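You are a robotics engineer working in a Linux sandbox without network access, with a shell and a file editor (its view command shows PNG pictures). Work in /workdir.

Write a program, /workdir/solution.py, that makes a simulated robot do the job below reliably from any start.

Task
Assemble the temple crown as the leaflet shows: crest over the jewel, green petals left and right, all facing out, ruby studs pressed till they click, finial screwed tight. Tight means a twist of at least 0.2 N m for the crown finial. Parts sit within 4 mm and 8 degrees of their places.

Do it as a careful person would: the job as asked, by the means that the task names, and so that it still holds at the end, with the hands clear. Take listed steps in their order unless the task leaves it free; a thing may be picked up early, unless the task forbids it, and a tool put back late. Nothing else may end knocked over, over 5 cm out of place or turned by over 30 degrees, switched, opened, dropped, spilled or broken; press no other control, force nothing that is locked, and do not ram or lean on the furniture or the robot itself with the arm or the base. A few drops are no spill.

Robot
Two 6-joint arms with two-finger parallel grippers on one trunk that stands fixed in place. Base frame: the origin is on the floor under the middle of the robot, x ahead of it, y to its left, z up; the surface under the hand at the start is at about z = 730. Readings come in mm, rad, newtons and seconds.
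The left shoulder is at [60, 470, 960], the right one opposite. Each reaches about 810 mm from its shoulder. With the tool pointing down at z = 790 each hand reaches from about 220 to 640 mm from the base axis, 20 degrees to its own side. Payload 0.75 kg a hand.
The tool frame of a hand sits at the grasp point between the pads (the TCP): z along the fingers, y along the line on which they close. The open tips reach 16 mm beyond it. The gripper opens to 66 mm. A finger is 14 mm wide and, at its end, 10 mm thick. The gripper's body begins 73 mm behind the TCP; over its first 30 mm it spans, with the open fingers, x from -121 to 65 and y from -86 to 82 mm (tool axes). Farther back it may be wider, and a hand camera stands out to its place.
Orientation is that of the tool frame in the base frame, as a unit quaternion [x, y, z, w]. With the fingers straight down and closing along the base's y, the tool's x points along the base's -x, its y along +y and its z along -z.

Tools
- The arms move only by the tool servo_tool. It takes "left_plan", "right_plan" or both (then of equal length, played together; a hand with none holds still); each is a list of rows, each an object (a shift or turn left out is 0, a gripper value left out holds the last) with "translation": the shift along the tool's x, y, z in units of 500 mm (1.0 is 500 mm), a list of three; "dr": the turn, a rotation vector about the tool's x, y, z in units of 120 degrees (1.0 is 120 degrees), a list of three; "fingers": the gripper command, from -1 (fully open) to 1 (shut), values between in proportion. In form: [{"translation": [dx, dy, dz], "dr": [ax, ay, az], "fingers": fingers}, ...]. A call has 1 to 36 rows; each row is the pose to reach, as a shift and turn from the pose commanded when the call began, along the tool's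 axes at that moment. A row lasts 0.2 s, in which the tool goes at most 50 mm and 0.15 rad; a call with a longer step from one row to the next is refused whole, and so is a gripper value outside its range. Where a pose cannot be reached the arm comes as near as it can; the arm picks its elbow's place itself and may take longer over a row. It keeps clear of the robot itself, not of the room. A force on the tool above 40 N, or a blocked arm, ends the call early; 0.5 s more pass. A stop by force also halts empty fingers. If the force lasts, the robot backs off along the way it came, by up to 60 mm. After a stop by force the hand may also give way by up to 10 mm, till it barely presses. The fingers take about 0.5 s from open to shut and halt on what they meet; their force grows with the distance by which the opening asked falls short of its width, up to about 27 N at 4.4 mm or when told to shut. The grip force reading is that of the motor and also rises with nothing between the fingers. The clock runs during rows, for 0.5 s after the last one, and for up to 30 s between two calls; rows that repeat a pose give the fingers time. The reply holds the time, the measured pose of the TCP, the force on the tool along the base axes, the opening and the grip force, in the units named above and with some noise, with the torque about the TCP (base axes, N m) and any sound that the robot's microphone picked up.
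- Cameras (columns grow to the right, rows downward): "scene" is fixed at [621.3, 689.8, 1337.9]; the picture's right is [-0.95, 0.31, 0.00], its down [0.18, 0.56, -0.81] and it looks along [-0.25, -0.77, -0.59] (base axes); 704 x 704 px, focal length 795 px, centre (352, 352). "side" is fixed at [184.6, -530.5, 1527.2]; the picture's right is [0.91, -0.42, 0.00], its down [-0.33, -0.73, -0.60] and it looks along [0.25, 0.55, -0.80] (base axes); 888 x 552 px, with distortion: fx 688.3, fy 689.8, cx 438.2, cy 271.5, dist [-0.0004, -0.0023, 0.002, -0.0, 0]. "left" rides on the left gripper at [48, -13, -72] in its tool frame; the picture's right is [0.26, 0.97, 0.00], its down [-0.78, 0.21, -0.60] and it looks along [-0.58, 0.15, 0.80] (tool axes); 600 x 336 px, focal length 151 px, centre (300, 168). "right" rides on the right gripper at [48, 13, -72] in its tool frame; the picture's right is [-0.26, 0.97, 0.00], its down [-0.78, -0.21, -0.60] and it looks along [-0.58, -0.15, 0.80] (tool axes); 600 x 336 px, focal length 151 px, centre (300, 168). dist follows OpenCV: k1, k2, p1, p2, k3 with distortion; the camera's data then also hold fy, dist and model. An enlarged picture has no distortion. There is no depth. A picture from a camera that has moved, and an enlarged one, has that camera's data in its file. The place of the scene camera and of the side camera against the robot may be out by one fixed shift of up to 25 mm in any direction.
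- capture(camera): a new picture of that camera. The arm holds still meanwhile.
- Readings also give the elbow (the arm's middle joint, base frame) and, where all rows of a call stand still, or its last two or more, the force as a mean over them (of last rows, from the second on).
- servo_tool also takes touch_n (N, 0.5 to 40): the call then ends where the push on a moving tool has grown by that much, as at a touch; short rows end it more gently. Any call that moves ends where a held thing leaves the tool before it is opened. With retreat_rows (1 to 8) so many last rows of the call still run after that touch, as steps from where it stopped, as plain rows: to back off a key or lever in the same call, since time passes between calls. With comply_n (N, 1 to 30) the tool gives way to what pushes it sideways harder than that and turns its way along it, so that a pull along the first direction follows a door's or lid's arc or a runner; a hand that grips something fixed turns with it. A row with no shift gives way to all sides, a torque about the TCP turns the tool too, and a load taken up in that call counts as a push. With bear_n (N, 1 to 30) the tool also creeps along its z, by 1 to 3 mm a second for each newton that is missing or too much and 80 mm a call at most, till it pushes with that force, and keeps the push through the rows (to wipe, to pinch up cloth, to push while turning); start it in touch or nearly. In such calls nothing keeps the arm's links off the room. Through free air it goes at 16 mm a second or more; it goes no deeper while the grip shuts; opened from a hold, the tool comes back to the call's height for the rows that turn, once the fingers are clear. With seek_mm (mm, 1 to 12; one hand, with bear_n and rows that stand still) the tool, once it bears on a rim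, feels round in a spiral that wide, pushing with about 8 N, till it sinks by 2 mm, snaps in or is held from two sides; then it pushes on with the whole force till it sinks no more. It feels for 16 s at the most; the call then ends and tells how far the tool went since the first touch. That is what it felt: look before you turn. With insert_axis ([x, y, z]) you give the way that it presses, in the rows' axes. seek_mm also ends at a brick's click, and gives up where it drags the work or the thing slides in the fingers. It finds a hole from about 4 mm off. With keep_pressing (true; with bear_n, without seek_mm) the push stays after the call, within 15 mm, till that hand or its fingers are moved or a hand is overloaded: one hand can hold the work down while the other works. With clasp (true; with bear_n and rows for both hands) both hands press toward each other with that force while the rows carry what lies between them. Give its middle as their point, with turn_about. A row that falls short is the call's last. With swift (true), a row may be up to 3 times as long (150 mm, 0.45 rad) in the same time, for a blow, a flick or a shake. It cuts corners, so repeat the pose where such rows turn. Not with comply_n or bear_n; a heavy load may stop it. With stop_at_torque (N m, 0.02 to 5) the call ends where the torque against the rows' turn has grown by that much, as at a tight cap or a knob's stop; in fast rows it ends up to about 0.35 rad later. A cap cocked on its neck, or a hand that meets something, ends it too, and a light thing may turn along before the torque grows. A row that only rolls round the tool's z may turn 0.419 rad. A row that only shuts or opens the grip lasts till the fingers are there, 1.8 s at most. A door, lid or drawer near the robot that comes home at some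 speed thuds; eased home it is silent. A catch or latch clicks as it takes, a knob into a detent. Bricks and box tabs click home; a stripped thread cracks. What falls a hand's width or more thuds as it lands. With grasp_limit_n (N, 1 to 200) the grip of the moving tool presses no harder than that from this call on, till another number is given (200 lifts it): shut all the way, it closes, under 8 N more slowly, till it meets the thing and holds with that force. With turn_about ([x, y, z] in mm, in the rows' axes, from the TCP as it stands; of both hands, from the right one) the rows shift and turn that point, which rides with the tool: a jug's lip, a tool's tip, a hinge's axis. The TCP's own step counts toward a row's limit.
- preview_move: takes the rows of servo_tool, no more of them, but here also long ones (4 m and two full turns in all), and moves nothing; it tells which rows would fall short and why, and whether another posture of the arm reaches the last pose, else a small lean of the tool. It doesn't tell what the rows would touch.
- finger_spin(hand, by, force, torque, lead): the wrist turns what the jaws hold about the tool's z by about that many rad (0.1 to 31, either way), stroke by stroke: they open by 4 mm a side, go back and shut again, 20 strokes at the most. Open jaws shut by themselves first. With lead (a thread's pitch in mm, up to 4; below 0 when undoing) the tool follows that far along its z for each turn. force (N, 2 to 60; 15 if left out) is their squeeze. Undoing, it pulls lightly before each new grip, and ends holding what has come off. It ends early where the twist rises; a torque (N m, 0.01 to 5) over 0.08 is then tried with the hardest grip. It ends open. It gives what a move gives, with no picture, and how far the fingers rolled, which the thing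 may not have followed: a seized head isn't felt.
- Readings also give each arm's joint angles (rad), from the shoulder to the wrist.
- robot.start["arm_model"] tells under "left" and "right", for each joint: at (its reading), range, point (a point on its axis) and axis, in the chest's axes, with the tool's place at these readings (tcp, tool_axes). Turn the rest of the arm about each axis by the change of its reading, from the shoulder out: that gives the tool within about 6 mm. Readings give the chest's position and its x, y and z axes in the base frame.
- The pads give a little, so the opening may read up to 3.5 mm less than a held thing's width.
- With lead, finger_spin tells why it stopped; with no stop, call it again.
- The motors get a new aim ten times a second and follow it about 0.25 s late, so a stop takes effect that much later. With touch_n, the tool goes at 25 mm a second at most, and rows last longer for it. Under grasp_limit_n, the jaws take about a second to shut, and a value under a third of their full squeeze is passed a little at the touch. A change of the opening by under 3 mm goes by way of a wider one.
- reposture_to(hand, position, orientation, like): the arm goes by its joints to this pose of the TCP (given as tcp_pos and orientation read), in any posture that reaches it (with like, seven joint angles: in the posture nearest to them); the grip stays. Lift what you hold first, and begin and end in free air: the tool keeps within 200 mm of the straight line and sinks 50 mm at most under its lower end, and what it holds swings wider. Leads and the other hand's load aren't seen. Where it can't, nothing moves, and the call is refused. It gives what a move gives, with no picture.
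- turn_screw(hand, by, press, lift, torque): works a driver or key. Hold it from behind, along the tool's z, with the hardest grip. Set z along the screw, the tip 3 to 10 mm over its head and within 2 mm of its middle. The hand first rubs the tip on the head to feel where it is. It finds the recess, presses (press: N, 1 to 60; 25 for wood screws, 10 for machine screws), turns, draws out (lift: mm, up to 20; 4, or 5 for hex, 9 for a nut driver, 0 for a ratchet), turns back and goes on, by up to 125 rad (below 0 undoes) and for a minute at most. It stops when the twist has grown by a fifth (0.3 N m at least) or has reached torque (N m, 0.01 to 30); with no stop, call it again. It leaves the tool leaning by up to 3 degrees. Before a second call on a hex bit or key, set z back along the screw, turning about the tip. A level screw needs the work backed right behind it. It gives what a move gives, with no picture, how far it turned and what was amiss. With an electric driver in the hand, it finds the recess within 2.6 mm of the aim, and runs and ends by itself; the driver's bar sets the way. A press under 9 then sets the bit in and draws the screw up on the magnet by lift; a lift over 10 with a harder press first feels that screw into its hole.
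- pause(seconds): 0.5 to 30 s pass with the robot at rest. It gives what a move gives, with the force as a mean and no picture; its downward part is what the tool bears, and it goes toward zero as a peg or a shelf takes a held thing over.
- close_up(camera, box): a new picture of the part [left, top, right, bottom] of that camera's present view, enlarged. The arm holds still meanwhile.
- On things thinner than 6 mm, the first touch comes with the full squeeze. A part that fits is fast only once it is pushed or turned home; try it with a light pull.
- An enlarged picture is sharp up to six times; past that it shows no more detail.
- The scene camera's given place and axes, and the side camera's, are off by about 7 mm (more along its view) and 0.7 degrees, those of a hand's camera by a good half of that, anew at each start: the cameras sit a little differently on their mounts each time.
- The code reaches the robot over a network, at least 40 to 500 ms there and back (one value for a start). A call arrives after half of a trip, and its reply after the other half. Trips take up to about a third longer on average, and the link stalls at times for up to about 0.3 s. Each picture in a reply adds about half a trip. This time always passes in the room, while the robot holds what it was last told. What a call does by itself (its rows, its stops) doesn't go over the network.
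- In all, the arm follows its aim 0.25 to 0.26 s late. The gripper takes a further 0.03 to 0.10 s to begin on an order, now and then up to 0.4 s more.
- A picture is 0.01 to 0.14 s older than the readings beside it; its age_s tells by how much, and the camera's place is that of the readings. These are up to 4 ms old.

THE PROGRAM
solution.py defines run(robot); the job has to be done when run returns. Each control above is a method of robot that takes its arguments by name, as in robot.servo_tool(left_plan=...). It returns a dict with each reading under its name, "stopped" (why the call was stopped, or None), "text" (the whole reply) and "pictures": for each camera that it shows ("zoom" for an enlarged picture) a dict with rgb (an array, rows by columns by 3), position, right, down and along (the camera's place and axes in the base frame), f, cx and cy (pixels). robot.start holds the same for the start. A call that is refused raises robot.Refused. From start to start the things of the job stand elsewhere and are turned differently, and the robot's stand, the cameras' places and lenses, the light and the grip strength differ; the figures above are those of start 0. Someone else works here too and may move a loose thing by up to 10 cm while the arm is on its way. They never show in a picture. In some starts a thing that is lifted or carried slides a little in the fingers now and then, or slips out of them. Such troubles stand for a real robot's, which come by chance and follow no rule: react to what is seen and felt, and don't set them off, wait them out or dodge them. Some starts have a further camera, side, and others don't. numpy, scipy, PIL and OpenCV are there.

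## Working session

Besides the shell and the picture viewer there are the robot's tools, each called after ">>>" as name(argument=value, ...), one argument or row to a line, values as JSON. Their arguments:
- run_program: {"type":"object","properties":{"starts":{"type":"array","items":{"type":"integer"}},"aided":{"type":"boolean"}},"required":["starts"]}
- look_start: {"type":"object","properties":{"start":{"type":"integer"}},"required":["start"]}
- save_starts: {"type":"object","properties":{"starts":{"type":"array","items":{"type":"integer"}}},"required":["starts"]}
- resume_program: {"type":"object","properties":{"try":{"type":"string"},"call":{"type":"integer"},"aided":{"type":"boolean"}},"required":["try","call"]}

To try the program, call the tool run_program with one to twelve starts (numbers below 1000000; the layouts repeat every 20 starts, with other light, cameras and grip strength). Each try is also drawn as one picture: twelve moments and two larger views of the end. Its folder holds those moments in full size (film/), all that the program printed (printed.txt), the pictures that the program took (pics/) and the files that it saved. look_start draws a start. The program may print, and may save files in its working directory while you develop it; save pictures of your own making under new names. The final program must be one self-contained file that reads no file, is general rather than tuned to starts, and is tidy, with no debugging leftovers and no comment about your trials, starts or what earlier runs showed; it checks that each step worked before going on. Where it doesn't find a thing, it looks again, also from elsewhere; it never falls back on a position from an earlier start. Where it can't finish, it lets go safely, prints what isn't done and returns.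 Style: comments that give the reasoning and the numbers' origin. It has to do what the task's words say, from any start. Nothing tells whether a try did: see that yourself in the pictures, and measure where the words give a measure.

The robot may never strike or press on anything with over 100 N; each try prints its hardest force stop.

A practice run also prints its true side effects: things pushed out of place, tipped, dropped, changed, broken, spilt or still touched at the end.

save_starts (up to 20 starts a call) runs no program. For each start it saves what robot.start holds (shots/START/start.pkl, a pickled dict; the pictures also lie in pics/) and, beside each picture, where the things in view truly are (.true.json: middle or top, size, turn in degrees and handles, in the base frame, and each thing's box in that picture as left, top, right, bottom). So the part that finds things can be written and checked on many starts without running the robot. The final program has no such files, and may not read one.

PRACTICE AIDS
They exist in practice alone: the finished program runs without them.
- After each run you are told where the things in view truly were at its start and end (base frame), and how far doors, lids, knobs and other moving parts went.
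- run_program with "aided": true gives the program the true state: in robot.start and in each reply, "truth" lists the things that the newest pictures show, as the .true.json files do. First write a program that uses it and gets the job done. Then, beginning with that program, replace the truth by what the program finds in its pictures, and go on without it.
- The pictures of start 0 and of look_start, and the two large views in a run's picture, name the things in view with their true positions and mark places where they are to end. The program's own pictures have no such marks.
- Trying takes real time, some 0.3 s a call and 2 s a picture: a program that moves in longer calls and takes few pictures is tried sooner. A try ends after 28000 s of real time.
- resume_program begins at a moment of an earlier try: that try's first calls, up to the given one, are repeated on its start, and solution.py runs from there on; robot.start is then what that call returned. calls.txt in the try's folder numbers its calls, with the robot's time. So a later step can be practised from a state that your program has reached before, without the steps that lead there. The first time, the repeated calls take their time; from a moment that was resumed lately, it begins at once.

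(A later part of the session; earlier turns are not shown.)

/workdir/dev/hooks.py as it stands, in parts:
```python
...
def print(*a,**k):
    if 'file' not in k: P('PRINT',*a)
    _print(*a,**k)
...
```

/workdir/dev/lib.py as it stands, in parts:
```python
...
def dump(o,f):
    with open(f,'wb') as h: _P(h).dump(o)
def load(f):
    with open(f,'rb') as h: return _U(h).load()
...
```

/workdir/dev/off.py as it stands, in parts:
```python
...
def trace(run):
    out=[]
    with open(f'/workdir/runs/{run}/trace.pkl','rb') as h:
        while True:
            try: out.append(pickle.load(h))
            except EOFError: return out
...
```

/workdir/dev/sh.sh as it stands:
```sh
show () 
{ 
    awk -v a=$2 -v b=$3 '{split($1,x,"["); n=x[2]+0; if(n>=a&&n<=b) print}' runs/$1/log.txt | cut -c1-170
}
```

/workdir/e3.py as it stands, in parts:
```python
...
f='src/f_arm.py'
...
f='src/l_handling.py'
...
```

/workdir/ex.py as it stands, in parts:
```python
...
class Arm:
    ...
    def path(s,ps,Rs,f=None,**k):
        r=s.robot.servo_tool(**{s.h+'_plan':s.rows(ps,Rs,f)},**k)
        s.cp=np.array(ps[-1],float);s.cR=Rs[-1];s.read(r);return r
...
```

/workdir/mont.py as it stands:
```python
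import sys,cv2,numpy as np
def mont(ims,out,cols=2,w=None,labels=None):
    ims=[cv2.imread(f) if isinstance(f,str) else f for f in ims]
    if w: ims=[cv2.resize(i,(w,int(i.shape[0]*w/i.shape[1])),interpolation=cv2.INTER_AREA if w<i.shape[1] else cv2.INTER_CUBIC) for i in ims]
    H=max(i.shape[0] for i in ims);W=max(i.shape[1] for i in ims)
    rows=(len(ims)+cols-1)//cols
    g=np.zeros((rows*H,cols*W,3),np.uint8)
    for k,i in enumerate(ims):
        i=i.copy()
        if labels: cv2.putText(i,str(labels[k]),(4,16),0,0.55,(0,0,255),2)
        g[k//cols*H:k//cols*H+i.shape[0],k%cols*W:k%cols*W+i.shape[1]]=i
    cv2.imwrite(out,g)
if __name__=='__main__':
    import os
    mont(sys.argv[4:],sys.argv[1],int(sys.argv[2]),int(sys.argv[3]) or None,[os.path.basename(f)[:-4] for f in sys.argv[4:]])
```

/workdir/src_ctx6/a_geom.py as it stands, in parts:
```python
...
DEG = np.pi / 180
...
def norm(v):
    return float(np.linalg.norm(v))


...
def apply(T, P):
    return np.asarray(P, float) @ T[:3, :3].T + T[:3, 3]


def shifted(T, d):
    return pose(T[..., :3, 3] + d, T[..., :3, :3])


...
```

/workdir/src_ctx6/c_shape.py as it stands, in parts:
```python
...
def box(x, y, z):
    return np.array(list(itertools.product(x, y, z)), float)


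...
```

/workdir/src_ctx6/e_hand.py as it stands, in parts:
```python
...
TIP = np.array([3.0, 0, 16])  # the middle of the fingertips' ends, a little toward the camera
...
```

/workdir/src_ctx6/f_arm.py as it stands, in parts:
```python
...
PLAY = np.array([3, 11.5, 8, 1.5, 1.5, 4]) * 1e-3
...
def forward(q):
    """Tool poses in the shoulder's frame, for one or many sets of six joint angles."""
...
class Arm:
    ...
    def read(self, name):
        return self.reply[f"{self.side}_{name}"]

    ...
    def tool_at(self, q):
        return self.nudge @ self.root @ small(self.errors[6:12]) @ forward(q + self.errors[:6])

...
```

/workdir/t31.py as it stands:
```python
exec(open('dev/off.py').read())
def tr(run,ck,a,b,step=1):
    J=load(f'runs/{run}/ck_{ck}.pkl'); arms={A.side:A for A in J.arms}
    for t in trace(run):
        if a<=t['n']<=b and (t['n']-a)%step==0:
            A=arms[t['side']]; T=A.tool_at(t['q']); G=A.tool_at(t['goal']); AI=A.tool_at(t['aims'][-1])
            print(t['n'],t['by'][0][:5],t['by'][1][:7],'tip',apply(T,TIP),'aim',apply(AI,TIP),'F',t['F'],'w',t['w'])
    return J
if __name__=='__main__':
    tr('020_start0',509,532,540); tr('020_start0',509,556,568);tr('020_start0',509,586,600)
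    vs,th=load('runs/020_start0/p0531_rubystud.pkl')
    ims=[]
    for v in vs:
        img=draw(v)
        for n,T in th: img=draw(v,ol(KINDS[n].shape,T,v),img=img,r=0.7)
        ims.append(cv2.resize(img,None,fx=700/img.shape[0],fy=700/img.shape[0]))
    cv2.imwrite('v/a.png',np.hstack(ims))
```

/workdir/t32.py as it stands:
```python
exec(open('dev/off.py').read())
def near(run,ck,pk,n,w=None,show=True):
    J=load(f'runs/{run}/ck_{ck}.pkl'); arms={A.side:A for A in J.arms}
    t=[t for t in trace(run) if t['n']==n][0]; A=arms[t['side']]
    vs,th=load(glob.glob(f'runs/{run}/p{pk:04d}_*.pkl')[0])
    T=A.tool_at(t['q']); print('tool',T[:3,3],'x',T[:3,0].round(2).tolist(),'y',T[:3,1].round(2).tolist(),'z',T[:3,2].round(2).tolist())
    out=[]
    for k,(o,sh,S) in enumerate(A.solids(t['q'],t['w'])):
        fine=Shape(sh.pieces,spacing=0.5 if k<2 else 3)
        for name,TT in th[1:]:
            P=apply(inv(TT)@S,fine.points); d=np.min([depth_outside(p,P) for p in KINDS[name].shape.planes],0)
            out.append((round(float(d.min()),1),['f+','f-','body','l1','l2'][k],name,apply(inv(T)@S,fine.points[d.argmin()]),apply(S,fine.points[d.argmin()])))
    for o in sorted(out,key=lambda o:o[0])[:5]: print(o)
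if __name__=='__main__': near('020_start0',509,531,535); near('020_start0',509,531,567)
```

```bash
cd /workdir && source dev/sh.sh; f(){ sed 's/\[\([0-9]*\) [0-9]*\] */\1 /; s/  */ /g' | cut -c1-125; }; show 020_start10 1100 1176 | grep -E "tighten|height|fit base|roll|!!" | f | awk '{ if($2=="tighten") printf "%s/%s/%s ", $4, $(NF-4), $NF; else print "\n"$0 }' | tr -d '],' | cut -c1-900 | grep -v '^$'; echo START1; show 020_start1 1085 1118 | f | grep -v "fit wide"
```

```text
1.302/28.1/0.37 1.317/28.2/0.36 1.335/30.4/0.36 1.341/28.1/0.37 1.351/28.2/0.37 1.365/28.4/0.39 1.375/26.5/0.38 1.387/28.2/0.35 
1110 !! servo_tool stopped in row 3 (right hand): the torque grew by the amount asked; the commanded pose is now the measured
1110 roll q6 1.463 tip [-1.4 -0.4 -5.1 w 24.6 F [-0.5 0.3 0.5 M [0.02 -0.07 -0.33
1.460/16.0/0.08 1.463/16.6/0.26 1.470/16.5/0.31 1.486/16.8/0.32 1.493/18.3/0.35 1.510/16.8/0.35 1.517/21.3/0.32 1.534/16.7/0.32 1.539/25.1/0.33 1.554/25.0/0.35 1.568/21.3/0.36 1.581/23.2/0.35 1.596/22.1/0.32 1.601/24.0/0.36 1.618/25.0/0.35 1.629/22.9/0.35 1.640/31.6/0.32 1.654/28.2/0.35 1.670/30.9/0.38 1.675/31.1/0.32 1.689/32.8/0.3 1.696/29.1/0.38 1.709/28.3/0.38 1.720/27.9/0.43 
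1139 !! servo_tool stopped in row 2 (right hand): the torque grew by the amount asked; the commanded pose is now the measured
1139 roll q6 1.778 tip [-1.6 -0.1 -5.3 w 24.5 F [-0.8 0.3 -0.1 M [0.0 -0.11 -0.34
1.762/16.8/0.05 1.765/16.3/0.21 1.782/16.4/0.36 1.791/18.9/0.37 1.795/20.9/0.33 1.814/15.7/0.42 1.823/19.3/0.41 1.837/16.8/0.38 1.845/25.6/0.33 1.856/25.7/0.45 1.871/25.7/0.35 1.883/27.1/0.42 1.894/26.5/0.43 1.904/26.5/0.42 1.917/26.2/0.48 1.930/26.8/0.46 1.945/29.3/0.45 1.954/29.7/0.44 1.967/29.8/0.46 1.976/28.8/0.45 1.987/27.1/0.51 
1169 fit base 3 v 4009 0.72 [-1.2 -0.8 -0.1 [ 0. -0.1 -2.1
1169 height 0.0 q6 1.975 tip [-0.6 0.8 -4.9 w 35.6 F [0.6 0.7 0.0 M [-0.06 -0.02 -0.07
1175 fit base 3 v 2495 0.72 [-0.3 0.3 0.1 [ 0.1 0.1 -0.1
START1
1085 grip 0 w 24.5 f 29.6 moved [ 0.3 0.4 -0.1]
1095 fit base 3 v 1921 0.8 [-0.3 0.2 0.3] [ 0.1 0.1 -0.1]
1095 fit finial 3 v 197 0.66 [1.1 0.2 0.5] [ 0.1 -0.3 -0. ]
1098 descend [ 0.3 0.9 18.9] -> [0.4 0.2 9.2] in 3 turn [-0.8 -1.6 0.1]
1100 sink to 4.8 False [0.9 0.6 6.2] in 2 F [1.6, -1.1, 9.9]
1104 fit base 3 v 1654 0.76 [-0.6 -0.5 -0.2] [-0. 0.2 0.1]
1104 fit finial 3 v 212 0.69 [-0.4 0.1 0.3] [ 0.8 2.4 -0.6]
1104 thread 0 [0.2 0.8 6.6] F [-1.8, 2.7, 6.7] w 24.5
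1105 !! servo_tool stopped in row 18 (left hand): the held thing left the tool; the commanded pose is now the measured one ['
1106 roll q6 0.992 tip [-0.6 3.2 0.3] w 0.0 F [-0.6, -2.9, 0.7] M [0.06, 0.07, 0.12]
1107 roll q6 1.840 tip [-5.1 0.4 1.5] w 0.0 F [-5.1, 3.1, 0.0] M [0.02, -0.08, 0.16]
1108 roll q6 2.490 tip [-4. -1.6 3.9] w 0.0 F [-2.1, -1.7, 4.4] M [0.02, -0.15, 0.17]
1111 grip 36.0 w 35.5 f 0.1 moved [ 0.6 -1.8 1.9]
1116 fit base 3 v 1491 0.33 [-9.8 11.1 0. ] [ 0.1 0. -3. ]
1116 PRINT Trouble with the finial: the base isn't where it was.
```

```bash
cd /workdir && source dev/sh.sh; f(){ sed 's/\[\([0-9]*\) [0-9]*\] */\1 /; s/  */ /g' | cut -c1-125; }; grep -h "left the tool" runs/020*/log.txt | cut -c1-250; show 020_start5 925 1720 | grep -E "height|thread|fit base|!!" | f | sed 's/servo_tool stopped in//; s/the commanded.*//; s/ w .*//' | head -48; for s in 0 1 5 8 10 14; do grep -A1 -h "descend" runs/020_start$s/log.txt | grep "grip 0" | awk '{printf "%s:%s ",$6,$8}' | cut -c1-260; echo; done
```

```text
[1105 1951]    !! servo_tool stopped in row 18 (left hand): the held thing left the tool; the commanded pose is now the measured one ['stopped in row 18 (left hand): the held thing left the tool; the commanded pose is now the measured one']
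934 fit base 2 v 1188 0.58 [-0.4 0.3 -0. ] [0. 0.2 5.5]
943 fit base 2 v 1014 0.61 [ 0.1 0.4 -0. ] [ 0. 0.1 -1.7]
943 thread 0 [-0.5 -0.4 6.1] F [0.4, 2.1, 10.9]
957 fit base 2 v 2229 0.61 [-0.3 -0.6 -0.1] [ 0. 0. -1.3]
957 height 5.2 q6 -2.497 tip [1.4 0.9 1.2]
974 fit base 2 v 2476 0.68 [-0.1 -0.2 -0.1] [-0. 0. -0.8]
974 height 4.4 q6 -2.493 tip [ 1.3 0.1 -1.3]
980 !!  row 3 (right hand): the torque grew by the amount asked; 
1003 fit base 2 v 2489 0.66 [ 0.7 -4. -0.1] [-0.1 -0.1 -5.8]
1003 height 3.7 q6 -2.504 tip [-1.8 3.6 -2.9]
1021 fit base 2 v 2547 0.72 [ 0.1 -0.3 -0.1] [-0.1 -0. -0.6]
1021 height 2.9 q6 -2.494 tip [ 2.4 2.2 -4.3]
1027 !!  row 7 (right hand): the torque grew by the amount asked; 
1049 fit base 2 v 2657 0.73 [ 0. -0.7 -0.1] [-0. -0. -1.]
1049 height 2.1 q6 -2.504 tip [ 0.3 -0.2 -4.1]
1053 !!  row 7 (right hand): the torque grew by the amount asked; 
1085 fit base 2 v 2626 0.73 [-0.1 -0.5 -0.2] [ 0. 0. -0.4]
1085 height 1.2 q6 -2.495 tip [ 1.5 1.4 -5.8]
1103 fit base 2 v 2592 0.72 [ 0.2 -0.1 0. ] [ 0. 0. -1.]
1103 height 0.1 q6 -2.492 tip [ 1.9 2.1 -3.6]
1142 !!  row 4 (right hand): the torque grew by the amount asked; 
1177 fit base 2 v 2704 0.75 [-0.3 -0.5 -0.1] [ 0. -0. -1.7]
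1177 height -0.6 q6 -2.515 tip [ 1.8 0.7 -4.3]
1183 !!  row 3 (right hand): the torque grew by the amount asked; 
1212 !!  row 2 (right hand): the torque grew by the amount asked; 
1270 !!  row 3 (right hand): the torque grew by the amount asked; 
1328 !!  row 3 (right hand): the torque grew by the amount asked; 
1386 !!  row 1 (right hand): the torque grew by the amount asked; 
1421 fit base 2 v 2714 0.72 [-0.4 -3.1 0. ] [-0. -0.1 -8. ]
1421 height -0.2 q6 -2.502 tip [ 1.6 -1.6 -4.5]
1427 !!  row 2 (right hand): the torque grew by the amount asked; 
1456 !!  row 2 (right hand): the torque grew by the amount asked; 
1485 !!  row 3 (right hand): the torque grew by the amount asked; 
1514 !!  row 2 (right hand): the torque grew by the amount asked; 
1543 !!  row 2 (right hand): the torque grew by the amount asked; 
1572 !!  row 5 (right hand): the torque grew by the amount asked; 
1601 !!  row 3 (right hand): the torque grew by the amount asked; 
1630 !!  row 2 (right hand): the torque grew by the amount asked; 
1714 fit base 2 v 504 0.13 [ 1.4 -5.1 -0.1] [-0. -0. 7.7]
1719 fit base 3 v 3161 0.42 [56.3 15.5 0.6] [ -0. -0. -19.6]
3.2:27.4 3.0:27.2 2.9:26.8 2.7:26.7 3.2:27.2 3.2:26.7 2.9:27.0 2.8:27.1 39.7:27.0 11.2:27.3 11.3:27.0 

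2.7:30.3 2.7:30.0 3.3:30.2 2.9:30.1 2.8:30.0 2.9:30.6 3.0:30.4 2.9:29.8 39.6:29.4 11.3:29.5 11.0:29.9 10.9:29.6 11.1:30.0 11.3:30.2 11.0:30.0 11.1:29.9 52.8:30.0 40.8:30.0 37.9:30.0 37.9:29.6 24.5:29.6 

2.9:28.2 2.9:27.9 3.0:28.0 2.9:27.7 3.0:28.3 2.7:28.3 3.0:27.9 39.8:28.0 11.0:28.3 11.2:28.3 11.3:27.7 11.1:28.1 11.1:27.8 11.0:27.9 11.1:28.3 52.9:28.1 40.9:27.6 37.9:28.1 24.4:28.1 24.4:28.3 24.6:27.6 24.8:28.2 24.7:27.8 24.6:28.0 25.0:28.3 24.7:28.5 24.9:27

2.6:32.3 2.6:32.0 2.9:32.1 2.9:31.6 3.0:32.0 2.9:32.6 2.9:32.2 2.5:31.7 39.9:31.5 10.8:31.7 10.9:31.8 

2.9:33.3 2.5:32.8 2.7:33.4 2.9:33.0 2.9:33.0 2.9:32.9 3.2:33.0 40.0:33.0 11.2:32.8 11.0:33.0 10.8:32.5 10.9:33.5 10.7:33.5 11.2:32.9 52.8:32.9 40.4:33.4 37.9:32.6 24.5:32.9 24.7:33.2 24.8:33.2 24.3:32.9 24.5:32.7 24.6:32.8 24.5:33.4 24.3:33.1 24.6:33.2 3.0:33.

2.6:33.2 2.8:33.1 3.2:33.3 2.7:32.7 3.0:33.4 2.6:32.6 2.7:32.8 2.9:32.2 39.8:33.1 11.3:33.0 11.0:33.0 14.2:33.3 11.2:32.7 11.0:33.2 11.2:33.4 
```

```bash
cd /workdir && cat > t33.py <<'E'
exec(open('t32.py').read().split('if __name__')[0])
def firsts(run,a,b):
    tr=[t for t in trace(run) if a<=t['n']<=b]
    out=[];on=False
    for t in tr:
        c=t['F'][2]>6
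        if c and not on and t['by'][1]=='descend': out.append(t['n'])
        on=c
    return out
def last(run,pat,n): return max(int(re.findall(r'\d+',os.path.basename(f))[0]) for f in glob.glob(f'runs/{run}/{pat}') if int(re.findall(r'\d+',os.path.basename(f))[0])<=n)
for s in (0,1,5,8,10,14):
    run=f'020_start{s}'; F=firsts(run,0,1100); print(run,F)
    for n in F[:3]:
        if n<400: continue
        import io,contextlib
        b=io.StringIO()
        with contextlib.redirect_stdout(b): near(run,last(run,'ck_*',n),last(run,'p0*',n),n)
        print('  ',n,'\n     '.join(l.replace('array','') for l in b.getvalue().split('\n')[:3]))
E
python3 t33.py
```

```text
020_start0 [535, 566, 605, 609]
   535 tool [-27.9 -17.9 105.5] x [-0.94, -0.03, -0.33] y [-0.03, 1.0, 0.0] z [0.33, 0.01, -0.94]
     (2.2, 'f+', 'wide tier', ([-2.8,  8.2, 14. ]), ([-20.9,  -9.6,  93.1]))
     (5.8, 'f+', 'crest', ([ 13.2,  17.3, -13.4]), ([-45.3,  -1.1, 113.9]))
   566 tool [-26.4 -19.8 106.3] x [-0.94, -0.01, -0.33] y [-0.01, 1.0, 0.01] z [0.33, 0.01, -0.94]
     (1.4, 'f+', 'wide tier', ([-2.4,  8.2, 15. ]), ([-19.2, -11.4,  92.9]))
     (7.0, 'f+', 'crest', ([ 13.4,  18.2, -14.4]), ([-44. ,  -1.8, 115.5]))
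   605 tool [161.1 -18.  102.1] x [-0.62, -0.68, -0.38] y [-0.73, 0.68, -0.01] z [0.27, 0.27, -0.92]
     (53.0, 'body', 'base', ([  22.,   86., -105.]), ([ 56.1,  -3.1, 189.7]))
     (53.6, 'body', 'red petal', ([ 65.,  25., -70.]), ([ 83.5, -64.3, 141.8]))
020_start1 [707, 734, 772, 824]
   707 tool [-26.5  18.2 105.2] x [-0.49, 0.8, -0.35] y [0.85, 0.53, 0.0] z [0.18, -0.29, -0.94]
     (3.0, 'f+', 'wide tier', ([-3.5,  9.3, 12.1]), ([-14.7,  16.7,  95.1]))
     (7.3, 'f-', 'crest', ([  8.8, -11.9,   7.2]), ([-39.7,  16.8,  95.4]))
   734 tool [-24.4  19.  105.3] x [-0.5, 0.8, -0.34] y [0.85, 0.53, 0.0] z [0.18, -0.29, -0.94]
     (2.0, 'f+', 'wide tier', ([-3.2,  9.3, 13.1]), ([-12.5,  17.7,  94.1]))
     (8.7, 'f-', 'crest', ([  9. , -12.3,   6.2]), ([-38.1,  17.8,  96.4]))
   772 tool [-29.1  17.5 105.5] x [-0.96, -0.02, -0.28] y [-0.02, 1.0, -0.01] z [0.28, -0.01, -0.96]
     (3.8, 'f-', 'crest', ([ 12.3, -14.1,  -8.5]), ([-43. ,   3.1, 110.4]))
     (5.7, 'f-', 'wide tier', ([ -4.3, -10.1,  10.1]), ([-21.8,   7.4,  97.2]))
020_start5 [505]
   505 tool [-26.2  17.  105.7] x [-0.93, 0.01, -0.37] y [0.01, 1.0, 0.01] z [0.37, 0.0, -0.93]
     (1.9, 'f-', 'wide tier', ([-2.8, -8.1, 14. ]), ([-18.5,   8.8,  93.6]))
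     (5.4, 'f-', 'crest', ([ 13. , -17.3, -12.4]), ([-43.1,  -0.1, 112.3]))
020_start8 []
020_start10 [864]
   864 tool [218.8 169.4  17.7] x [-0.71, 0.59, -0.39] y [0.64, 0.77, 0.0] z [0.3, -0.25, -0.92]
     (101.4, 'body', 'green petal', ([ 22., -86., -93.]), ([120.2, 139.5,  94.6]))
     (119.8, 'l2', 'green petal', ([   3. ,  -56.5, -152. ]), ([134.8, 165.5, 156.4]))
020_start14 [549]
   549 tool [-30.4 -12.6 105.9] x [-0.96, -0.12, -0.27] y [-0.12, 0.99, 0.01] z [0.26, 0.04, -0.96]
     (3.8, 'f+', 'wide tier', ([-3.5, 10.9, 12.1]), ([-25.2,  -0.9,  95.3]))
     (5.1, 'f+', 'crest', ([ 12.7,  16.6, -10.5]), ([-47.3,   1.9, 112.8]))
```

```bash
cd /workdir && cat > t34.py <<'E'
exec(open('dev/off.py').read())
def last(run,pat,n): return max(int(re.findall(r'\d+',os.path.basename(f))[0]) for f in glob.glob(f'runs/{run}/{pat}') if int(re.findall(r'\d+',os.path.basename(f))[0])<=n)
rows=[]
for s in (0,1,5,8,10,14):
    run=f'020_start{s}'; tr=trace(run); prev=None; cache={}
    for i,t in enumerate(tr):
        if t['n']<440 or t['n']>930 or not (10<t['w']<12) or t['by'][2]!='enter' or t['by'][1]!='descend': continue
        if tr[i-1]['by'][2]=='enter' and tr[i-1]['by'][1]=='descend': continue
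        seq=[]
        for u in tr[i:]:
            if u['by'][2]=='enter' and u['by'][1]=='descend': seq.append(u)
            else: break
        ck=min(int(f.split('_')[-1][:-4]) for f in glob.glob(f'runs/{run}/ck_*') if int(f.split('_')[-1][:-4])>t['n']) if s not in (0,) or t['n']<509 else 509
        if ck not in cache: cache={ck:load(f'runs/{run}/ck_{ck}.pkl')}
        A={a.side:a for a in cache[ck].arms}[t['side']]
        vs,th=load(glob.glob(f'runs/{run}/p{last(run,"p0*",t["n"]):04d}_*.pkl')[0])
        c=[T for n,T in th if n=='wide tier'][0][:3,3]
        Ts=[A.tool_at(u['q']) for u in [tr[i-1]]+seq]; z=np.array([apply(T,TIP)[2] for T in Ts])
        if z[-1]<60 or norm(Ts[-1][:2,3]-c[:2])>45: continue
        blocked=max(u['F'][2] for u in seq)>6 
        k=int(np.argmin(np.abs(z-90)+0.05*np.arange(len(z)))); T=Ts[k]
        rows.append((s,t['n'],blocked,z[k],z[-1],shifted(T,-c*[1,1,0]),t['w']))
pickle.dump(rows,open('/tmp/rows.pkl','wb'))
def rad(T,w,x0,x1,th):
    P=np.vstack([box(np.linspace(x0,x1,15),sg*(w/2+np.linspace(0,th,11)),[16]) for sg in(1,-1)]); return np.linalg.norm(apply(T,P)[:,:2],axis=1).min()
for s,n,b,z,ze,T,w in sorted(rows,key=lambda r:rad(r[5],r[6],-7,7,10)):
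    print(s,n,'BLOCK' if b else '     ','%.1f %.1f lean %3.0f'%(z,ze,np.arcsin(-T[2,0])/DEG),' '.join('%5.1f'%rad(T,w,*p) for p in [(-2,8,2.5),(-5,8,2.5),(-7,7,2.5),(-2,8,10),(-4,10,10),(-7,7,6),(-7,7,10)]))
E
python3 t34.py
```

```text
(no output)
```

```bash
cd /workdir && python3 - <<'E'
exec(open('dev/off.py').read())
for t in trace('020_start0'):
    if 476<t['n']<492: print(t['n'],t['by'],t['w'])
E
```

```text
478 ['steer', 'descend', 'g'] 11.2
479 ['steer', 'descend', 'g'] 11.2
480 ['steer', 'descend', 'g'] 11.2
481 ['steer', 'descend', 'g'] 11.2
482 ['steer', 'descend', 'g'] 11.2
483 ['steer', 'descend', 'g'] 11.2
484 ['steer', 'descend', 'g'] 11.2
485 ['steer', 'descend', 'g'] 11.2
486 ['follow', 'glide', 'sink'] 11.2
487 ['bear', 'enter', 'insert'] 11.2
488 ['relax', 'insert', 'put'] 11.2
489 ['follow', 'glide', 'lift'] 11.2
490 ['follow', 'glide', 'lift'] 11.2
491 ['steer', 'descend', 'g'] 11.2
```

```bash
cd /workdir && python3 - <<'E'
s=open('t34.py').read()
s=s.replace("t['by'][2]!='enter' or t['by'][1]!='descend'","t['by'][1]!='descend' or tr[i-1]['n']==t['n']-1 and tr[i-1]['by'][1]=='descend'").replace("if tr[i-1]['by'][2]=='enter' and tr[i-1]['by'][1]=='descend': continue","").replace("u['by'][2]=='enter' and u['by'][1]=='descend'","u['by'][1]=='descend' and u['n']==t['n']+len(seq)").replace("z[-1]<60 or","z[-1]<60 or z[-1]>95 or")
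open('t34.py','w').write(s)
E
python3 t34.py
```

```text
Traceback (most recent call last):
  File "/workdir/t34.py", line 13, in <module>
    ck=min(int(f.split('_')[-1][:-4]) for f in glob.glob(f'runs/{run}/ck_*') if int(f.split('_')[-1][:-4])>t['n']) if s not in (0,) or t['n']<509 else 509
       ~~~^^^^^^^^^^^^^^^^^^^^^^^^^^^^^^^^^^^^^^^^^^^^^^^^^^^^^^^^^^^^^^^^^^^^^^^^^^^^^^^^^^^^^^^^^^^^^^^^^^^^^^^^
ValueError: min() iterable argument is empty
```

```bash
cd /workdir && python3 - <<'E'
s=open('t34.py').read()
s=s.replace("ck=min(int(f.split('_')[-1][:-4]) for f in glob.glob(f'runs/{run}/ck_*') if int(f.split('_')[-1][:-4])>t['n']) if s not in (0,) or t['n']<509 else 509","ck=min((int(f.split('_')[-1][:-4]) for f in glob.glob(f'runs/{run}/ck_*') if int(f.split('_')[-1][:-4])>t['n']),default=last(run,'ck_*',t['n']))")
open('t34.py','w').write(s)
E
python3 t34.py
```

```text
0 563 BLOCK 90.1 89.8 lean  20  21.4  18.9  17.3  19.4  17.6  15.7  14.8
5 504 BLOCK 89.6 89.3 lean  22  21.9  19.3  17.6  20.4  18.6  16.4  15.8
0 532 BLOCK 89.8 89.4 lean  19  22.5  19.9  18.1  21.3  19.4  17.0  16.6
1 733 BLOCK 89.4 89.1 lean  20  22.8  20.1  18.4  21.9  20.0  17.5  17.2
1 703 BLOCK 89.5 89.0 lean  20  24.1  21.5  19.9  22.5  20.6  18.6  17.8
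1 822 BLOCK 90.1 88.8 lean  14  24.9  22.2  20.4  23.3  21.4  19.2  18.5
0 478       89.7 88.6 lean  22  25.1  22.5  20.8  23.5  21.6  19.6  18.9
0 491       90.4 84.2 lean  23  24.9  22.3  20.6  23.6  21.8  19.5  19.0
1 767       93.5 93.5 lean  20  25.7  23.1  21.4  24.0  22.1  20.1  19.3
5 492       89.8 83.4 lean  22  25.4  22.7  21.0  24.1  22.2  19.9  19.4
14 729       92.0 82.6 lean  25  24.3  21.6  19.8  24.3  22.5  19.8  19.8
14 507       89.9 85.2 lean  22  26.0  23.4  21.7  24.4  22.6  20.5  19.8
1 909       89.6 83.1 lean  14  25.3  22.4  20.5  25.1  23.1  20.2  20.2
5 570       89.4 87.2 lean  20  25.3  22.5  20.6  25.1  23.2  20.4  20.4
10 707       85.8 85.0 lean  13  25.3  22.4  20.5  25.3  23.4  20.5  20.5
14 680       90.3 90.3 lean  34  24.9  22.5  20.8  24.8  23.1  20.6  20.6
1 772 BLOCK 89.5 89.1 lean  17  27.0  24.3  22.5  25.8  23.8  21.5  21.0
5 723       90.2 87.8 lean  22  25.8  23.0  21.2  25.8  23.9  21.2  21.2
1 549       89.0 84.4 lean  25  25.8  23.1  21.3  25.8  24.0  21.3  21.3
5 606       89.6 86.2 lean   5  26.3  23.3  21.3  26.3  24.3  21.3  21.3
10 549       91.8 87.9 lean   8  26.9  23.9  22.0  26.5  24.5  21.5  21.5
8 489       89.8 83.4 lean  15  26.8  24.0  22.1  26.4  24.5  21.6  21.6
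14 466       90.2 88.0 lean  20  26.5  23.7  21.8  26.5  24.6  21.8  21.8
10 511       88.8 86.6 lean  21  26.4  23.7  21.8  26.4  24.6  21.8  21.8
1 810       91.1 85.5 lean  14  28.4  25.7  23.9  26.7  24.8  22.7  21.9
10 586       89.2 86.2 lean  16  26.8  23.9  22.0  26.8  24.9  22.0  22.0
10 625       89.9 87.4 lean  16  26.8  24.0  22.1  26.8  24.9  22.1  22.1
10 668       89.7 84.7 lean  22  26.8  24.0  22.1  26.8  24.9  22.1  22.1
1 591       89.6 85.7 lean  25  26.7  24.0  22.2  26.7  24.9  22.2  22.2
1 507       92.3 82.7 lean   6  27.2  24.2  22.2  27.2  25.2  22.2  22.2
5 452       87.5 85.7 lean   6  27.3  24.4  22.5  27.3  25.4  22.5  22.5
1 630       91.2 85.5 lean  13  27.8  24.9  22.9  27.8  25.9  22.9  22.9
5 684       91.0 84.0 lean  22  27.7  24.9  23.0  27.7  25.8  23.0  23.1
1 667       90.0 85.8 lean  13  27.8  25.0  23.1  27.8  25.9  23.1  23.1
1 801       89.6 85.5 lean  14  29.0  26.1  24.3  28.1  26.2  23.5  23.3
14 610       89.1 88.3 lean -44  26.4  26.4  27.1  26.4  25.0  27.1  27.1
5 643       87.7 85.4 lean  13  32.1  29.2  27.3  32.1  30.2  27.3  27.3
8 446       92.2 87.8 lean -30  27.0  27.0  27.8  27.0  25.2  27.8  27.8
0 597       90.3 89.1 lean  14  59.6  57.7  56.5  54.1  52.7  53.8  50.7
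```

```bash
cd /workdir && source dev/sh.sh; f(){ sed 's/\[\([0-9]*\) [0-9]*\] */\1 /; s/  */ /g' | cut -c1-125; }; show 020_start14 524 648 | grep -v "fit base\|fit wide" | f; python3 - <<'E'
exec(open('/workdir/t31.py').read().split('if __name__')[0])
J=tr('020_start14',587,546,566)
J=tr('020_start14',649,614,626)
E
```

```text
524 verdict ruby stud 304 0.68
524 DONE ruby stud truth [([363.0, 44.0, 822.0], -102.0, 0)] model [362.6 43.6 822.4] base [-2.1 2. ] 0.0 cpu 190
524 checkpoint 524 
524 == ruby stud [130. -50. 12.] -> [-30.9 -13.4 74.1] R 4.5 lean 15
528 verdict ruby stud 104 0.6
532 verdict ruby stud 94 0.6
537 descend [-1.8 -1.4 18.4] -> [-0.4 -0.5 -3.8] in 5 turn [-0.3 -0.5 -0.1]
538 grip 0 w 14.2 f 33.3 moved [-3.4 4.1 0.2]
547 fit ruby stud 2 v 49 0.46 [0.7 0. 6.8] [ 7.8 -49.9 0.7]
555 descend [ 0.2 -0.7 20. ] -> [0.1 0.4 3.8] in 8 turn [ 0.2 0.7 -0.6]
556 sink to 3 False [0.9 1.3 3.3] in 1 F [-0.2, 2.9, 10.7]
557 nudge 5 [-0. -0.6 -0. ] F [1.4, 1.8, 10.5] w 10.9
557 sink to 1 True [-0. -0.6 -0. ] in 0 F [1.4, 1.8, 10.5]
558 press 3 [-0. -0.6 -0. ] F [-2.1, -4.5, 10.3] w 10.9
564 grip 19.9 w 20.1 f 0.1 moved [-0.6 0.4 -0.1]
570 verdict ruby stud 196 0.64
573 verdict ruby stud 127 0.74
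574 grip 0 w 0.1 f 25.7 moved [ 0.5 -0.3 -0. ]
579 descend [-0.1 0.5 60.6] -> [-0.3 -0.2 7.4] in 5 turn [0.1 0.6 0.3]
582 !! servo_tool None ['heard: snap']
583 sink to -3 False [0.4 0.4 0.8] in 4 F [-1.1, -0.1, 9.1]
587 DONE ruby stud truth [([361.0, 11.0, 822.0], -128.0, 0)] model [361.4 10.6 822.6] base [-1.9 2.4] 0.1 cpu 208
587 checkpoint 587 
587 == ruby stud [180. -50. 12.] -> [ -2.7 -31.1 74.4] R 1.9 lean -38
590 verdict ruby stud 104 0.62
594 verdict ruby stud 113 0.66
597 descend [-1.8 -2.3 12.4] -> [ 0.6 -0.5 -0. ] in 3 turn [0.8 0.2 0.5]
598 grip 0 w 11.2 f 32.7 moved [ 0.3 -0.3 -0. ]
609 fit ruby stud 2 v 98 0.75 [-0.3 -0.3 1.3] [-6.3 -1.2 0.2]
615 descend [-2.2 -2.2 21. ] -> [ 0.7 -0.7 8.5] in 6 turn [ 0.4 -0.1 -0.3]
618 sink to 3 True [-0.1 -1. 2. ] in 3 F [-2.9, -0.3, 2.3]
620 sink to 1 False [ 0.5 -0.2 1.6] in 2 F [-3.3, -3.5, 7.6]
621 press 3 [ 0.6 -0.2 1.6] F [-0.2, -0.1, 7.0] w 11.1
627 grip 20.1 w 20.2 f 0.0 moved [-0.3 -0.3 0. ]
631 verdict ruby stud 77 0.74
634 verdict ruby stud 141 0.81
635 grip 0 w 0.0 f 24.8 moved [ 0.1 -0. -0. ]
642 descend [ 0.8 1.7 56.7] -> [-0.5 0.1 2.6] in 7 turn [-0.3 0.1 -0.3]
643 !! servo_tool None ['heard: snap']
646 sink to -3 False [0.2 0.6 0.4] in 4 F [2.4, 0.9, 9.9]
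548 steer descend tip [-29.4 -13.1  91.2] aim [-28.7 -16.6  85.4] F [-1.3  0.2  2.2] w 14.2
549 steer descend tip [-29.  -12.2  89.8] aim [-30.2 -16.7  81.2] F [0.5 3.1 8. ] w 14.2
550 steer descend tip [-29.1 -12.1  89.7] aim [-31.7 -17.9  78. ] F [-0.6  1.2  8.8] w 14.2
551 steer descend tip [-29.1 -12.1  89.6] aim [-33.2 -19.3  74.8] F [ 1.7  2.4 11.4] w 14.2
552 steer descend tip [-29.6 -12.   89.6] aim [-34.8 -21.3  71.6] F [ 2.4  6.3 11.9] w 14.2
553 steer descend tip [-34.2 -17.5  79. ] aim [-35.8 -22.8  68.5] F [-1.  -3.2  6.2] w 14.2
554 steer descend tip [-31.6 -14.4  78.9] aim [-29.5 -14.4  73.5] F [-4.8 -8.6  3.3] w 14.2
555 steer descend tip [-30.5 -13.2  79.3] aim [-28.8 -13.7  73.7] F [-4.7 -6.3  4.5] w 14.2
556 follo glide tip [-29.8 -12.2  78.8] aim [-31.1 -18.3  66.7] F [-0.2  2.9 10.7] w 14.2
557 bear enter tip [-30.7 -14.1  75.5] aim [-38.3 -21.4  57.7] F [ 1.4  1.8 10.5] w 10.9
558 bear put tip [-30.7 -14.   75.5] aim [-36.5 -19.2  59.7] F [-2.1 -4.5 10.3] w 10.9
559 bear snap tip [-30.7 -13.9  75.4] aim [-38.9 -22.2  52.7] F [-0.7 -1.3 15.1] w 10.9
560 bear snap tip [-30.8 -13.9  75.4] aim [-42.  -26.2  43.9] F [-1.6 -3.5 18.4] w 10.9
561 bear snap tip [-30.8 -13.7  75.2] aim [-45.1 -30.3  35.3] F [ 1.4  1.5 26.7] w 10.9
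562 bear snap tip [-30.9 -13.7  75.2] aim [-48.3 -34.6  26.6] F [ 0.4 -0.4 31.1] w 10.9
563 relax let_go tip [-29.9 -14.3  75.8] aim [-31.1 -13.8  73.8] F [-0.9 -3.2  1.3] w 10.9
564 follo grip tip [-30.6 -13.9  75.7] aim [-31.1 -13.8  73.8] F [-2.  -4.9  2.7] w 20.1
565 follo glide tip [-30.6 -15.3  87.7] aim [-28.3 -11.4 102.8] F [ 0.   1.4 -2.8] w 20.0
566 follo glide tip [-30.6 -15.4  95.1] aim [-28.4 -11.5 110.8] F [ 0.5  0.6 -2.9] w 20.0
614 steer descend tip [ -1.8 -29.8  87.8] aim [ -1.1 -32.6  83. ] F [-0.9  0.2  1.7] w 11.1
615 steer descend tip [ -1.7 -29.1  88.3] aim [ -2.1 -31.6  83.1] F [-0.2  0.8  0.4] w 11.1
616 follo glide tip [ -2.4 -29.3  84.5] aim [ -1.5 -31.6  80.5] F [-0.3 -2.1  1.8] w 11.1
617 follo glide tip [ -2.2 -29.1  84.1] aim [ -1.5 -31.7  78.3] F [-1.5 -2.   3. ] w 11.1
618 follo glide tip [ -2.4 -29.4  81.8] aim [ -1.5 -31.7  76.3] F [-2.9 -0.3  2.3] w 11.1
619 follo glide tip [ -2.3 -29.2  81.4] aim [ -1.5 -31.7  74.3] F [-0.3 -2.   3.7] w 11.1
620 follo glide tip [ -1.9 -28.7  81.5] aim [ -1.5 -31.8  72.3] F [-3.3 -3.5  7.6] w 11.1
621 bear put tip [ -1.6 -28.7  81.4] aim [ -6.1 -32.5  70.2] F [-0.2 -0.1  7. ] w 11.1
622 bear snap tip [ -1.7 -28.5  81.4] aim [ -8.7 -35.7  62.4] F [ 1.8 -0.4 12.1] w 11.1
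623 bear snap tip [ -1.9 -28.5  81.4] aim [-12.  -40.   52.8] F [-0.5 -0.9 16.5] w 11.1
624 bear snap tip [ -1.8 -28.4  81.3] aim [-15.4 -44.3  43.3] F [ 0.4  0.  21.1] w 11.1
625 bear snap tip [ -1.9 -28.3  81.3] aim [-18.9 -48.8  33.8] F [ 2.2  1.1 26.2] w 11.1
626 relax let_go tip [ -1.8 -28.5  82.1] aim [ -0.1 -28.   85.2] F [-2.7 -4.5  1.1] w 11.1
```

```bash
cd /workdir && python3 - <<'E'
exec(open('/workdir/t31.py').read().split('if __name__')[0])
J=load('runs/020_start5/ck_879.pkl'); A=J.arms[1]
for t in trace('020_start5'):
    if 936<=t['n']<=985:
        T=A.tool_at(t['q']); print(t['n'],t['by'][0][:5],t['by'][1][:6],apply(T,16*Z)-168*Z,'aim',apply(A.tool_at(t['aims'][-1]),16*Z)-168*Z,'F',t['F'],'M %.2f'%t['M'][2],'w',t['w'],'dq',((t['aims'][-1]-t['q'])*1e3).round().astype(int),'q6 %.2f'%t['q'][5])
E
```

```text
936 steer descen [ 2.4  1.2 12.1] aim [ 4.   2.5 24.4] F [3.  4.9 0.6] M -0.05 w 24.4 dq [ -2 -24  -2   1  -4 -10] q6 -2.26
937 steer descen [1.9 2.  9. ] aim [ 3.9  2.4 21.7] F [ 2.5  1.6 -0.2] M -0.03 w 24.4 dq [ -2 -24  -3  -3   1  -2] q6 -2.28
938 steer descen [2.  1.1 8.1] aim [ 4.5  1.6 20.4] F [2.9 4.  0.6] M -0.06 w 24.4 dq [ -2 -24  -2  -4  -2   0] q6 -2.29
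939 follo glide [2.  0.8 5. ] aim [4.  1.  6.7] F [-1.5 -2.4  5.9] M -0.04 w 24.4 dq [-2  0 -6 -2  2 -1] q6 -2.29
940 follo glide [2.2 0.9 4.9] aim [4.  0.9 4.7] F [-0.2  0.2 11.5] M -0.01 w 24.4 dq [-3  2 -2  0 -2  0] q6 -2.29
941 bear start_ [2.1 0.7 4.9] aim [ 2.8 -0.9  2.3] F [ 0.4  2.1 10.9] M 0.04 w 24.4 dq [-3  7 -3  0  7  6] q6 -2.29
944 roll screw_ [1.8 0.6 3.9] aim [ 2.8 -0.9  2.3] F [ 1.   2.4 10. ] M -0.26 w 24.8 dq [ -2   6  -4  -3   7 -10] q6 -2.49
945 roll stroke [1.7 1.  3.7] aim [ 2.8 -0.9  2.3] F [-0.4  0.4  5.9] M 0.08 w 24.8 dq [-4  5 -3  1  7  4] q6 -1.65
946 roll stroke [2.6 1.1 3.2] aim [ 2.8 -0.9  2.3] F [0.9 1.4 7.4] M 0.07 w 24.7 dq [-3  4 -4  1 11 11] q6 -0.81
947 roll stroke [3.1 0.8 2.7] aim [ 2.8 -0.9  2.3] F [-1.7 -0.5  7.3] M 0.08 w 24.7 dq [-2  3 -4  2 11 10] q6 0.04
948 roll stroke [3.2 0.3 2.3] aim [ 2.8 -0.9  2.3] F [ 1.9  3.  10.4] M 0.06 w 24.7 dq [-2  1 -2  3  8  8] q6 0.90
949 roll stroke [ 2.9 -0.1  2. ] aim [ 2.8 -0.9  2.3] F [0.4 0.1 5.8] M 0.06 w 24.8 dq [-2  0 -1  3  4  8] q6 1.75
950 roll stroke [ 2.4 -0.1  1.7] aim [ 2.8 -0.9  2.3] F [2.1 2.9 8. ] M 0.06 w 24.7 dq [-1  0 -2  0  5 11] q6 2.49
951 roll screw_ [ 2.4 -0.1  1.7] aim [ 2.8 -0.9  2.3] F [0.5 1.  7.7] M 0.11 w 24.7 dq [-1  0 -2  0  5  3] q6 2.49
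952 relax screw_ [2.4 0.  1.8] aim [ 4.   3.9 11.2] F [ 0.3 -2.8  3.1] M 0.01 w 24.7 dq [  1 -15  -7   1  -7  -1] q6 2.50
953 follo grip [2.2 0.5 1.6] aim [ 4.   3.9 11.2] F [ 0.9 -0.5  1.3] M -0.01 w 35.3 dq [  1 -13 -11   0  -1  -1] q6 2.49
955 roll screw_ [ 1.2  0.  -0.5] aim [ 4.   3.9 11.2] F [-0.8 -0.4  0.6] M 0.00 w 35.3 dq [  0 -15 -15   0   0  -7] q6 -2.49
958 steer descen [ 1.7 -0.3 -1.2] aim [3.4 5.2 7.9] F [-3.  -5.4 -0.6] M 0.06 w 35.3 dq [  6  -5 -22  -5   5   7] q6 -2.50
959 steer descen [ 2.3  0.3 -1. ] aim [3.7 5.8 7.9] F [-2.6 -5.6 -0.8] M 0.02 w 35.3 dq [  6  -5 -22  -5   5  10] q6 -2.50
960 follo grip [ 2.4  0.3 -0.9] aim [3.7 5.8 7.9] F [-3.4 -6.1 -0.2] M 0.04 w 24.6 dq [  5  -7 -19   0   2   8] q6 -2.49
961 bear screw_ [ 2.4  0.3 -1. ] aim [ 2.4 -0.   0.7] F [0.2 1.9 7.7] M 0.07 w 24.6 dq [-1 -2 -2  1  5  2] q6 -2.49
962 roll stroke [ 2.2  0.1 -1.1] aim [ 2.4 -0.   0.7] F [-0.4 -0.2  5.4] M 0.09 w 24.6 dq [-1 -2 -4  1  5  9] q6 -1.65
963 roll stroke [ 2.3  0.  -1.3] aim [ 2.4 -0.   0.7] F [-0.5 -1.1  7.6] M 0.07 w 24.6 dq [-1 -2 -3  2  5  7] q6 -0.80
964 roll stroke [ 2.1  0.  -1.4] aim [ 2.4 -0.   0.7] F [-2.2 -1.9  4.1] M 0.06 w 24.6 dq [-2 -1 -5  2  6  6] q6 0.05
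965 roll stroke [ 2.4 -0.  -1.8] aim [ 2.4 -0.   0.7] F [1.6 2.2 7.8] M 0.05 w 24.6 dq [-1 -3 -4  2  6  3] q6 0.91
966 roll stroke [ 2.2  0.  -2. ] aim [ 2.4 -0.   0.7] F [1.6 2.2 5.9] M 0.09 w 24.6 dq [-1 -2 -6  1  9  5] q6 1.75
967 roll stroke [ 2.3  0.  -2.1] aim [ 2.4 -0.   0.7] F [-1.1  0.6  4.8] M 0.10 w 24.6 dq [-1 -2 -6  1  8  7] q6 2.49
968 roll screw_ [ 2.4  0.  -2.1] aim [ 2.4 -0.   0.7] F [3.5 4.9 8.5] M 0.01 w 24.6 dq [-1 -3 -5  1  8 -1] q6 2.49
969 relax screw_ [ 2.4  0.  -2. ] aim [ 3.8  3.9 10.3] F [1.6 0.4 0.5] M -0.04 w 24.6 dq [  2 -17 -14   0   3   3] q6 2.49
970 follo grip [ 3.  -0.2 -2. ] aim [ 3.8  3.9 10.3] F [1.6 1.5 0.2] M 0.03 w 35.8 dq [  3 -16 -15   2   5   4] q6 2.49
972 roll screw_ [ 2.6 -0.2 -1.6] aim [ 3.8  3.9 10.3] F [-2.3 -3.6 -1. ] M -0.07 w 35.8 dq [  2 -17 -12   1   0  -9] q6 -2.49
975 steer descen [ 2.9  1.  -2.1] aim [2.7 6.1 7. ] F [-3.4 -4.5 -1.3] M -0.01 w 35.8 dq [  5 -12 -12   4  -1  -2] q6 -2.49
976 steer descen [ 2.2  1.8 -2.2] aim [2.1 5.8 7. ] F [-0.6 -0.6  1. ] M -0.05 w 35.8 dq [  3 -13 -10   5   1  -1] q6 -2.49
977 steer descen [ 0.1 -1.3 -6.3] aim [-0.1  0.8  2.3] F [ 0.7 -0.4  0.6] M 0.04 w 35.8 dq [  3 -14  -6  -1   4   3] q6 -2.49
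978 follo grip [-0.5 -0.9 -5.4] aim [-0.1  0.8  2.3] F [0.7 1.  4.3] M 0.04 w 24.8 dq [  2 -11  -8  -1   6   1] q6 -2.49
979 bear screw_ [-0.4 -0.8 -5.5] aim [ 1.6 -0.8 -3.7] F [-1.3 -1.9  8.4] M -0.05 w 24.8 dq [-4 -3 -2  2 -2 -3] q6 -2.49
980 roll stroke [-0.6 -0.3 -5.3] aim [ 1.6 -0.8 -3.7] F [-0.9  0.2  2.3] M -0.15 w 24.8 dq [ -4  -1  -3  -1   1 699] q6 -2.34
981 bear tighte [-0.4 -0.5 -5.5] aim [ -4.6  -9.  -29. ] F [ 0.9  3.3 17.8] M -0.02 w 24.8 dq [-3 34 26  0 -3  4] q6 -2.35
982 roll tighte [-0.4 -0.5 -5.5] aim [ -4.6  -9.  -29. ] F [ 2.4  3.5 17.9] M 0.10 w 24.8 dq [-3 34 26  0 -3 16] q6 -2.35
983 roll tighte [-0.5 -0.5 -5.5] aim [ -4.6  -9.  -29. ] F [-0.2  0.1 17. ] M 0.16 w 24.8 dq [-3 35 24 -2 -1 20] q6 -2.34
984 roll tighte [-0.5 -0.4 -5.5] aim [ -4.6  -9.  -29. ] F [-0.6 -0.5 15.8] M 0.20 w 24.8 dq [-4 35 24  0  0 15] q6 -2.32
985 roll tighte [-0.4 -0.4 -5.5] aim [ -4.6  -9.  -29. ] F [ 1.2  1.8 18.7] M 0.14 w 24.8 dq [-4 34 26  1 -2 14] q6 -2.31
```

```bash
cd /workdir && cat > t35.py <<'E'
exec(open('dev/off.py').read())
R=[]
for s in (0,1,5,8,10,14):
    tr=trace(f'020_start{s}'); prev={}
    for t in tr:
        p=prev.get(t['side']); prev[t['side']]=t
        if p is None or t['by'][0]!='steer' or t['F'][2]>5 or p['F'][2]>5 or t['n']>940: continue
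        tip=lambda q: apply(forward(q),TIP)
        drop=tip(t['q0'])[2]-tip(t['goal'])[2]; before=tip(t['q0'])-tip(t['goal']); after=tip(t['q'])-tip(t['goal'])
        R.append(dict(s=s,n=t['n'],side=t['side'],drop=drop,before=before,after=after,da=t['aims'][-1]-t['a0'],dq=t['q']-t['q0'],e0=t['a0']-t['q0'],e1=t['aims'][-1]-t['q'],q=t['q'],prev=p['by'][0],pdq=p['q']-p['q0'],want=t['goal']-t['q0']))
pickle.dump(R,open('/tmp/R.pkl','wb'))
for name,f in [('drop0',lambda r:r['drop']<0.3),('<2',lambda r:0.3<r['drop']<2),('2-5',lambda r:2<r['drop']<5),('5-12',lambda r:5<r['drop']<12),('>12',lambda r:r['drop']>12)]:
  for pv in ('steer','other'):
    S=[r for r in R if f(r) and (r['prev']=='steer')==(pv=='steer')]
    if not S: continue
    b=np.array([norm(r['before'][:2]) for r in S]); a=np.array([norm(r['after'][:2]) for r in S]); z=np.array([r['after'][2] for r in S])
    print(name,pv,len(S),'lat before',np.percentile(b,[50,90]),'after',np.percentile(a,[50,90,99]),'z',np.percentile(z,[1,10,50,90,99]))
# per joint: what it did against what was wanted
for j in range(6):
    print('joint',j)
    for nm,f in [('same',lambda r:r['da'][j]*r['pdq'][j]>0 and abs(r['pdq'][j])>2e-3 and abs(r['da'][j])>1e-3),('flip',lambda r:r['da'][j]*r['pdq'][j]<0 and abs(r['pdq'][j])>2e-3 and abs(r['da'][j])>2*PLAY[j]),('still',lambda r:abs(r['da'][j])<1e-4)]:
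        S=[r for r in R if f(r) and r['prev']=='steer' and r['drop']<12]
        if len(S)>3:
            lost=np.array([(r['da'][j]-r['dq'][j])*(np.sign(r['da'][j]) or 1) for r in S])*1e3
            print('   ',nm,len(S),'lost motion',np.percentile(lost,[5,25,50,75,95]),'model',2*PLAY[j]*1e3*(nm=='flip'))
E
python3 t35.py
```

```text
drop0 steer 262 lat before [1.4 2.3] after [1.  2.  7.4] z [-2.9 -1.4 -0.3  0.5  3.5]
drop0 other 2 lat before [11.3 18.9] after [2.7 4.3 4.6] z [-3.  -2.6 -1.1  0.5  0.8]
<2 steer 170 lat before [0.8 1.7] after [0.8 1.7 2.4] z [-4.1 -2.1 -0.2  0.8  1.5]
<2 other 1 lat before [43.5 43.5] after [13.3 13.3 13.3] z [-0.8 -0.8 -0.8 -0.8 -0.8]
2-5 steer 310 lat before [1.  2.5] after [0.9 2.  3. ] z [-3.8 -1.7 -0.2  1.1  2.8]
5-12 steer 434 lat before [1.2 2.2] after [1.  2.1 3.4] z [-4.7 -1.9 -0.   1.5  3.7]
5-12 other 45 lat before [3.1 6.1] after [1.3 2.9 3.7] z [-6.2 -1.7  0.3  2.4  3.1]
>12 steer 80 lat before [1.1 2.3] after [1.  2.1 3.5] z [-4.  -1.4  0.2  1.4  2.6]
>12 other 169 lat before [3.  5.6] after [1.3 2.6 4.3] z [-4.1 -2.  -0.1  3.   4.5]
joint 0
    same 71 lost motion [-4.3 -1.6 -0.3  1.3  3.3] model 0.0
    flip 6 lost motion [ 4.9  5.8  6.1  7.1 11.7] model 6.0
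    still 839 lost motion [-1.1 -0.4 -0.   0.4  1.1] model 0.0
joint 1
    same 730 lost motion [-4.5 -2.  -0.2  1.5  4.1] model 0.0
    flip 11 lost motion [22.4 23.3 25.1 29.8 34.2] model 23.0
    still 270 lost motion [-3.5 -1.1 -0.2  0.6  2. ] model 0.0
joint 2
    same 399 lost motion [-9.1 -2.8  0.1  2.3  6.8] model 0.0
    flip 42 lost motion [ 0.1  6.7 10.9 15.6 20.6] model 16.0
    still 485 lost motion [-4.5 -1.6 -0.1  1.2  3.7] model 0.0
joint 3
    same 419 lost motion [-8.3 -2.6 -0.2  2.4  7. ] model 0.0
    flip 305 lost motion [-4.7  0.1  2.8  4.5  8.3] model 3.0
    still 16 lost motion [-5.1 -3.   0.3  0.6  2. ] model 0.0
joint 4
    same 865 lost motion [-8.2 -2.6  0.6  3.5  8.3] model 0.0
    flip 141 lost motion [-5.9 -1.   2.2  6.2 11. ] model 3.0
joint 5
    same 471 lost motion [-9.4 -3.3 -0.3  2.9  7.3] model 0.0
    flip 24 lost motion [ 1.4  4.7  6.5 12.3 19. ] model 8.0
    still 451 lost motion [-5.  -1.7 -0.1  1.5  4.4] model 0.0
```

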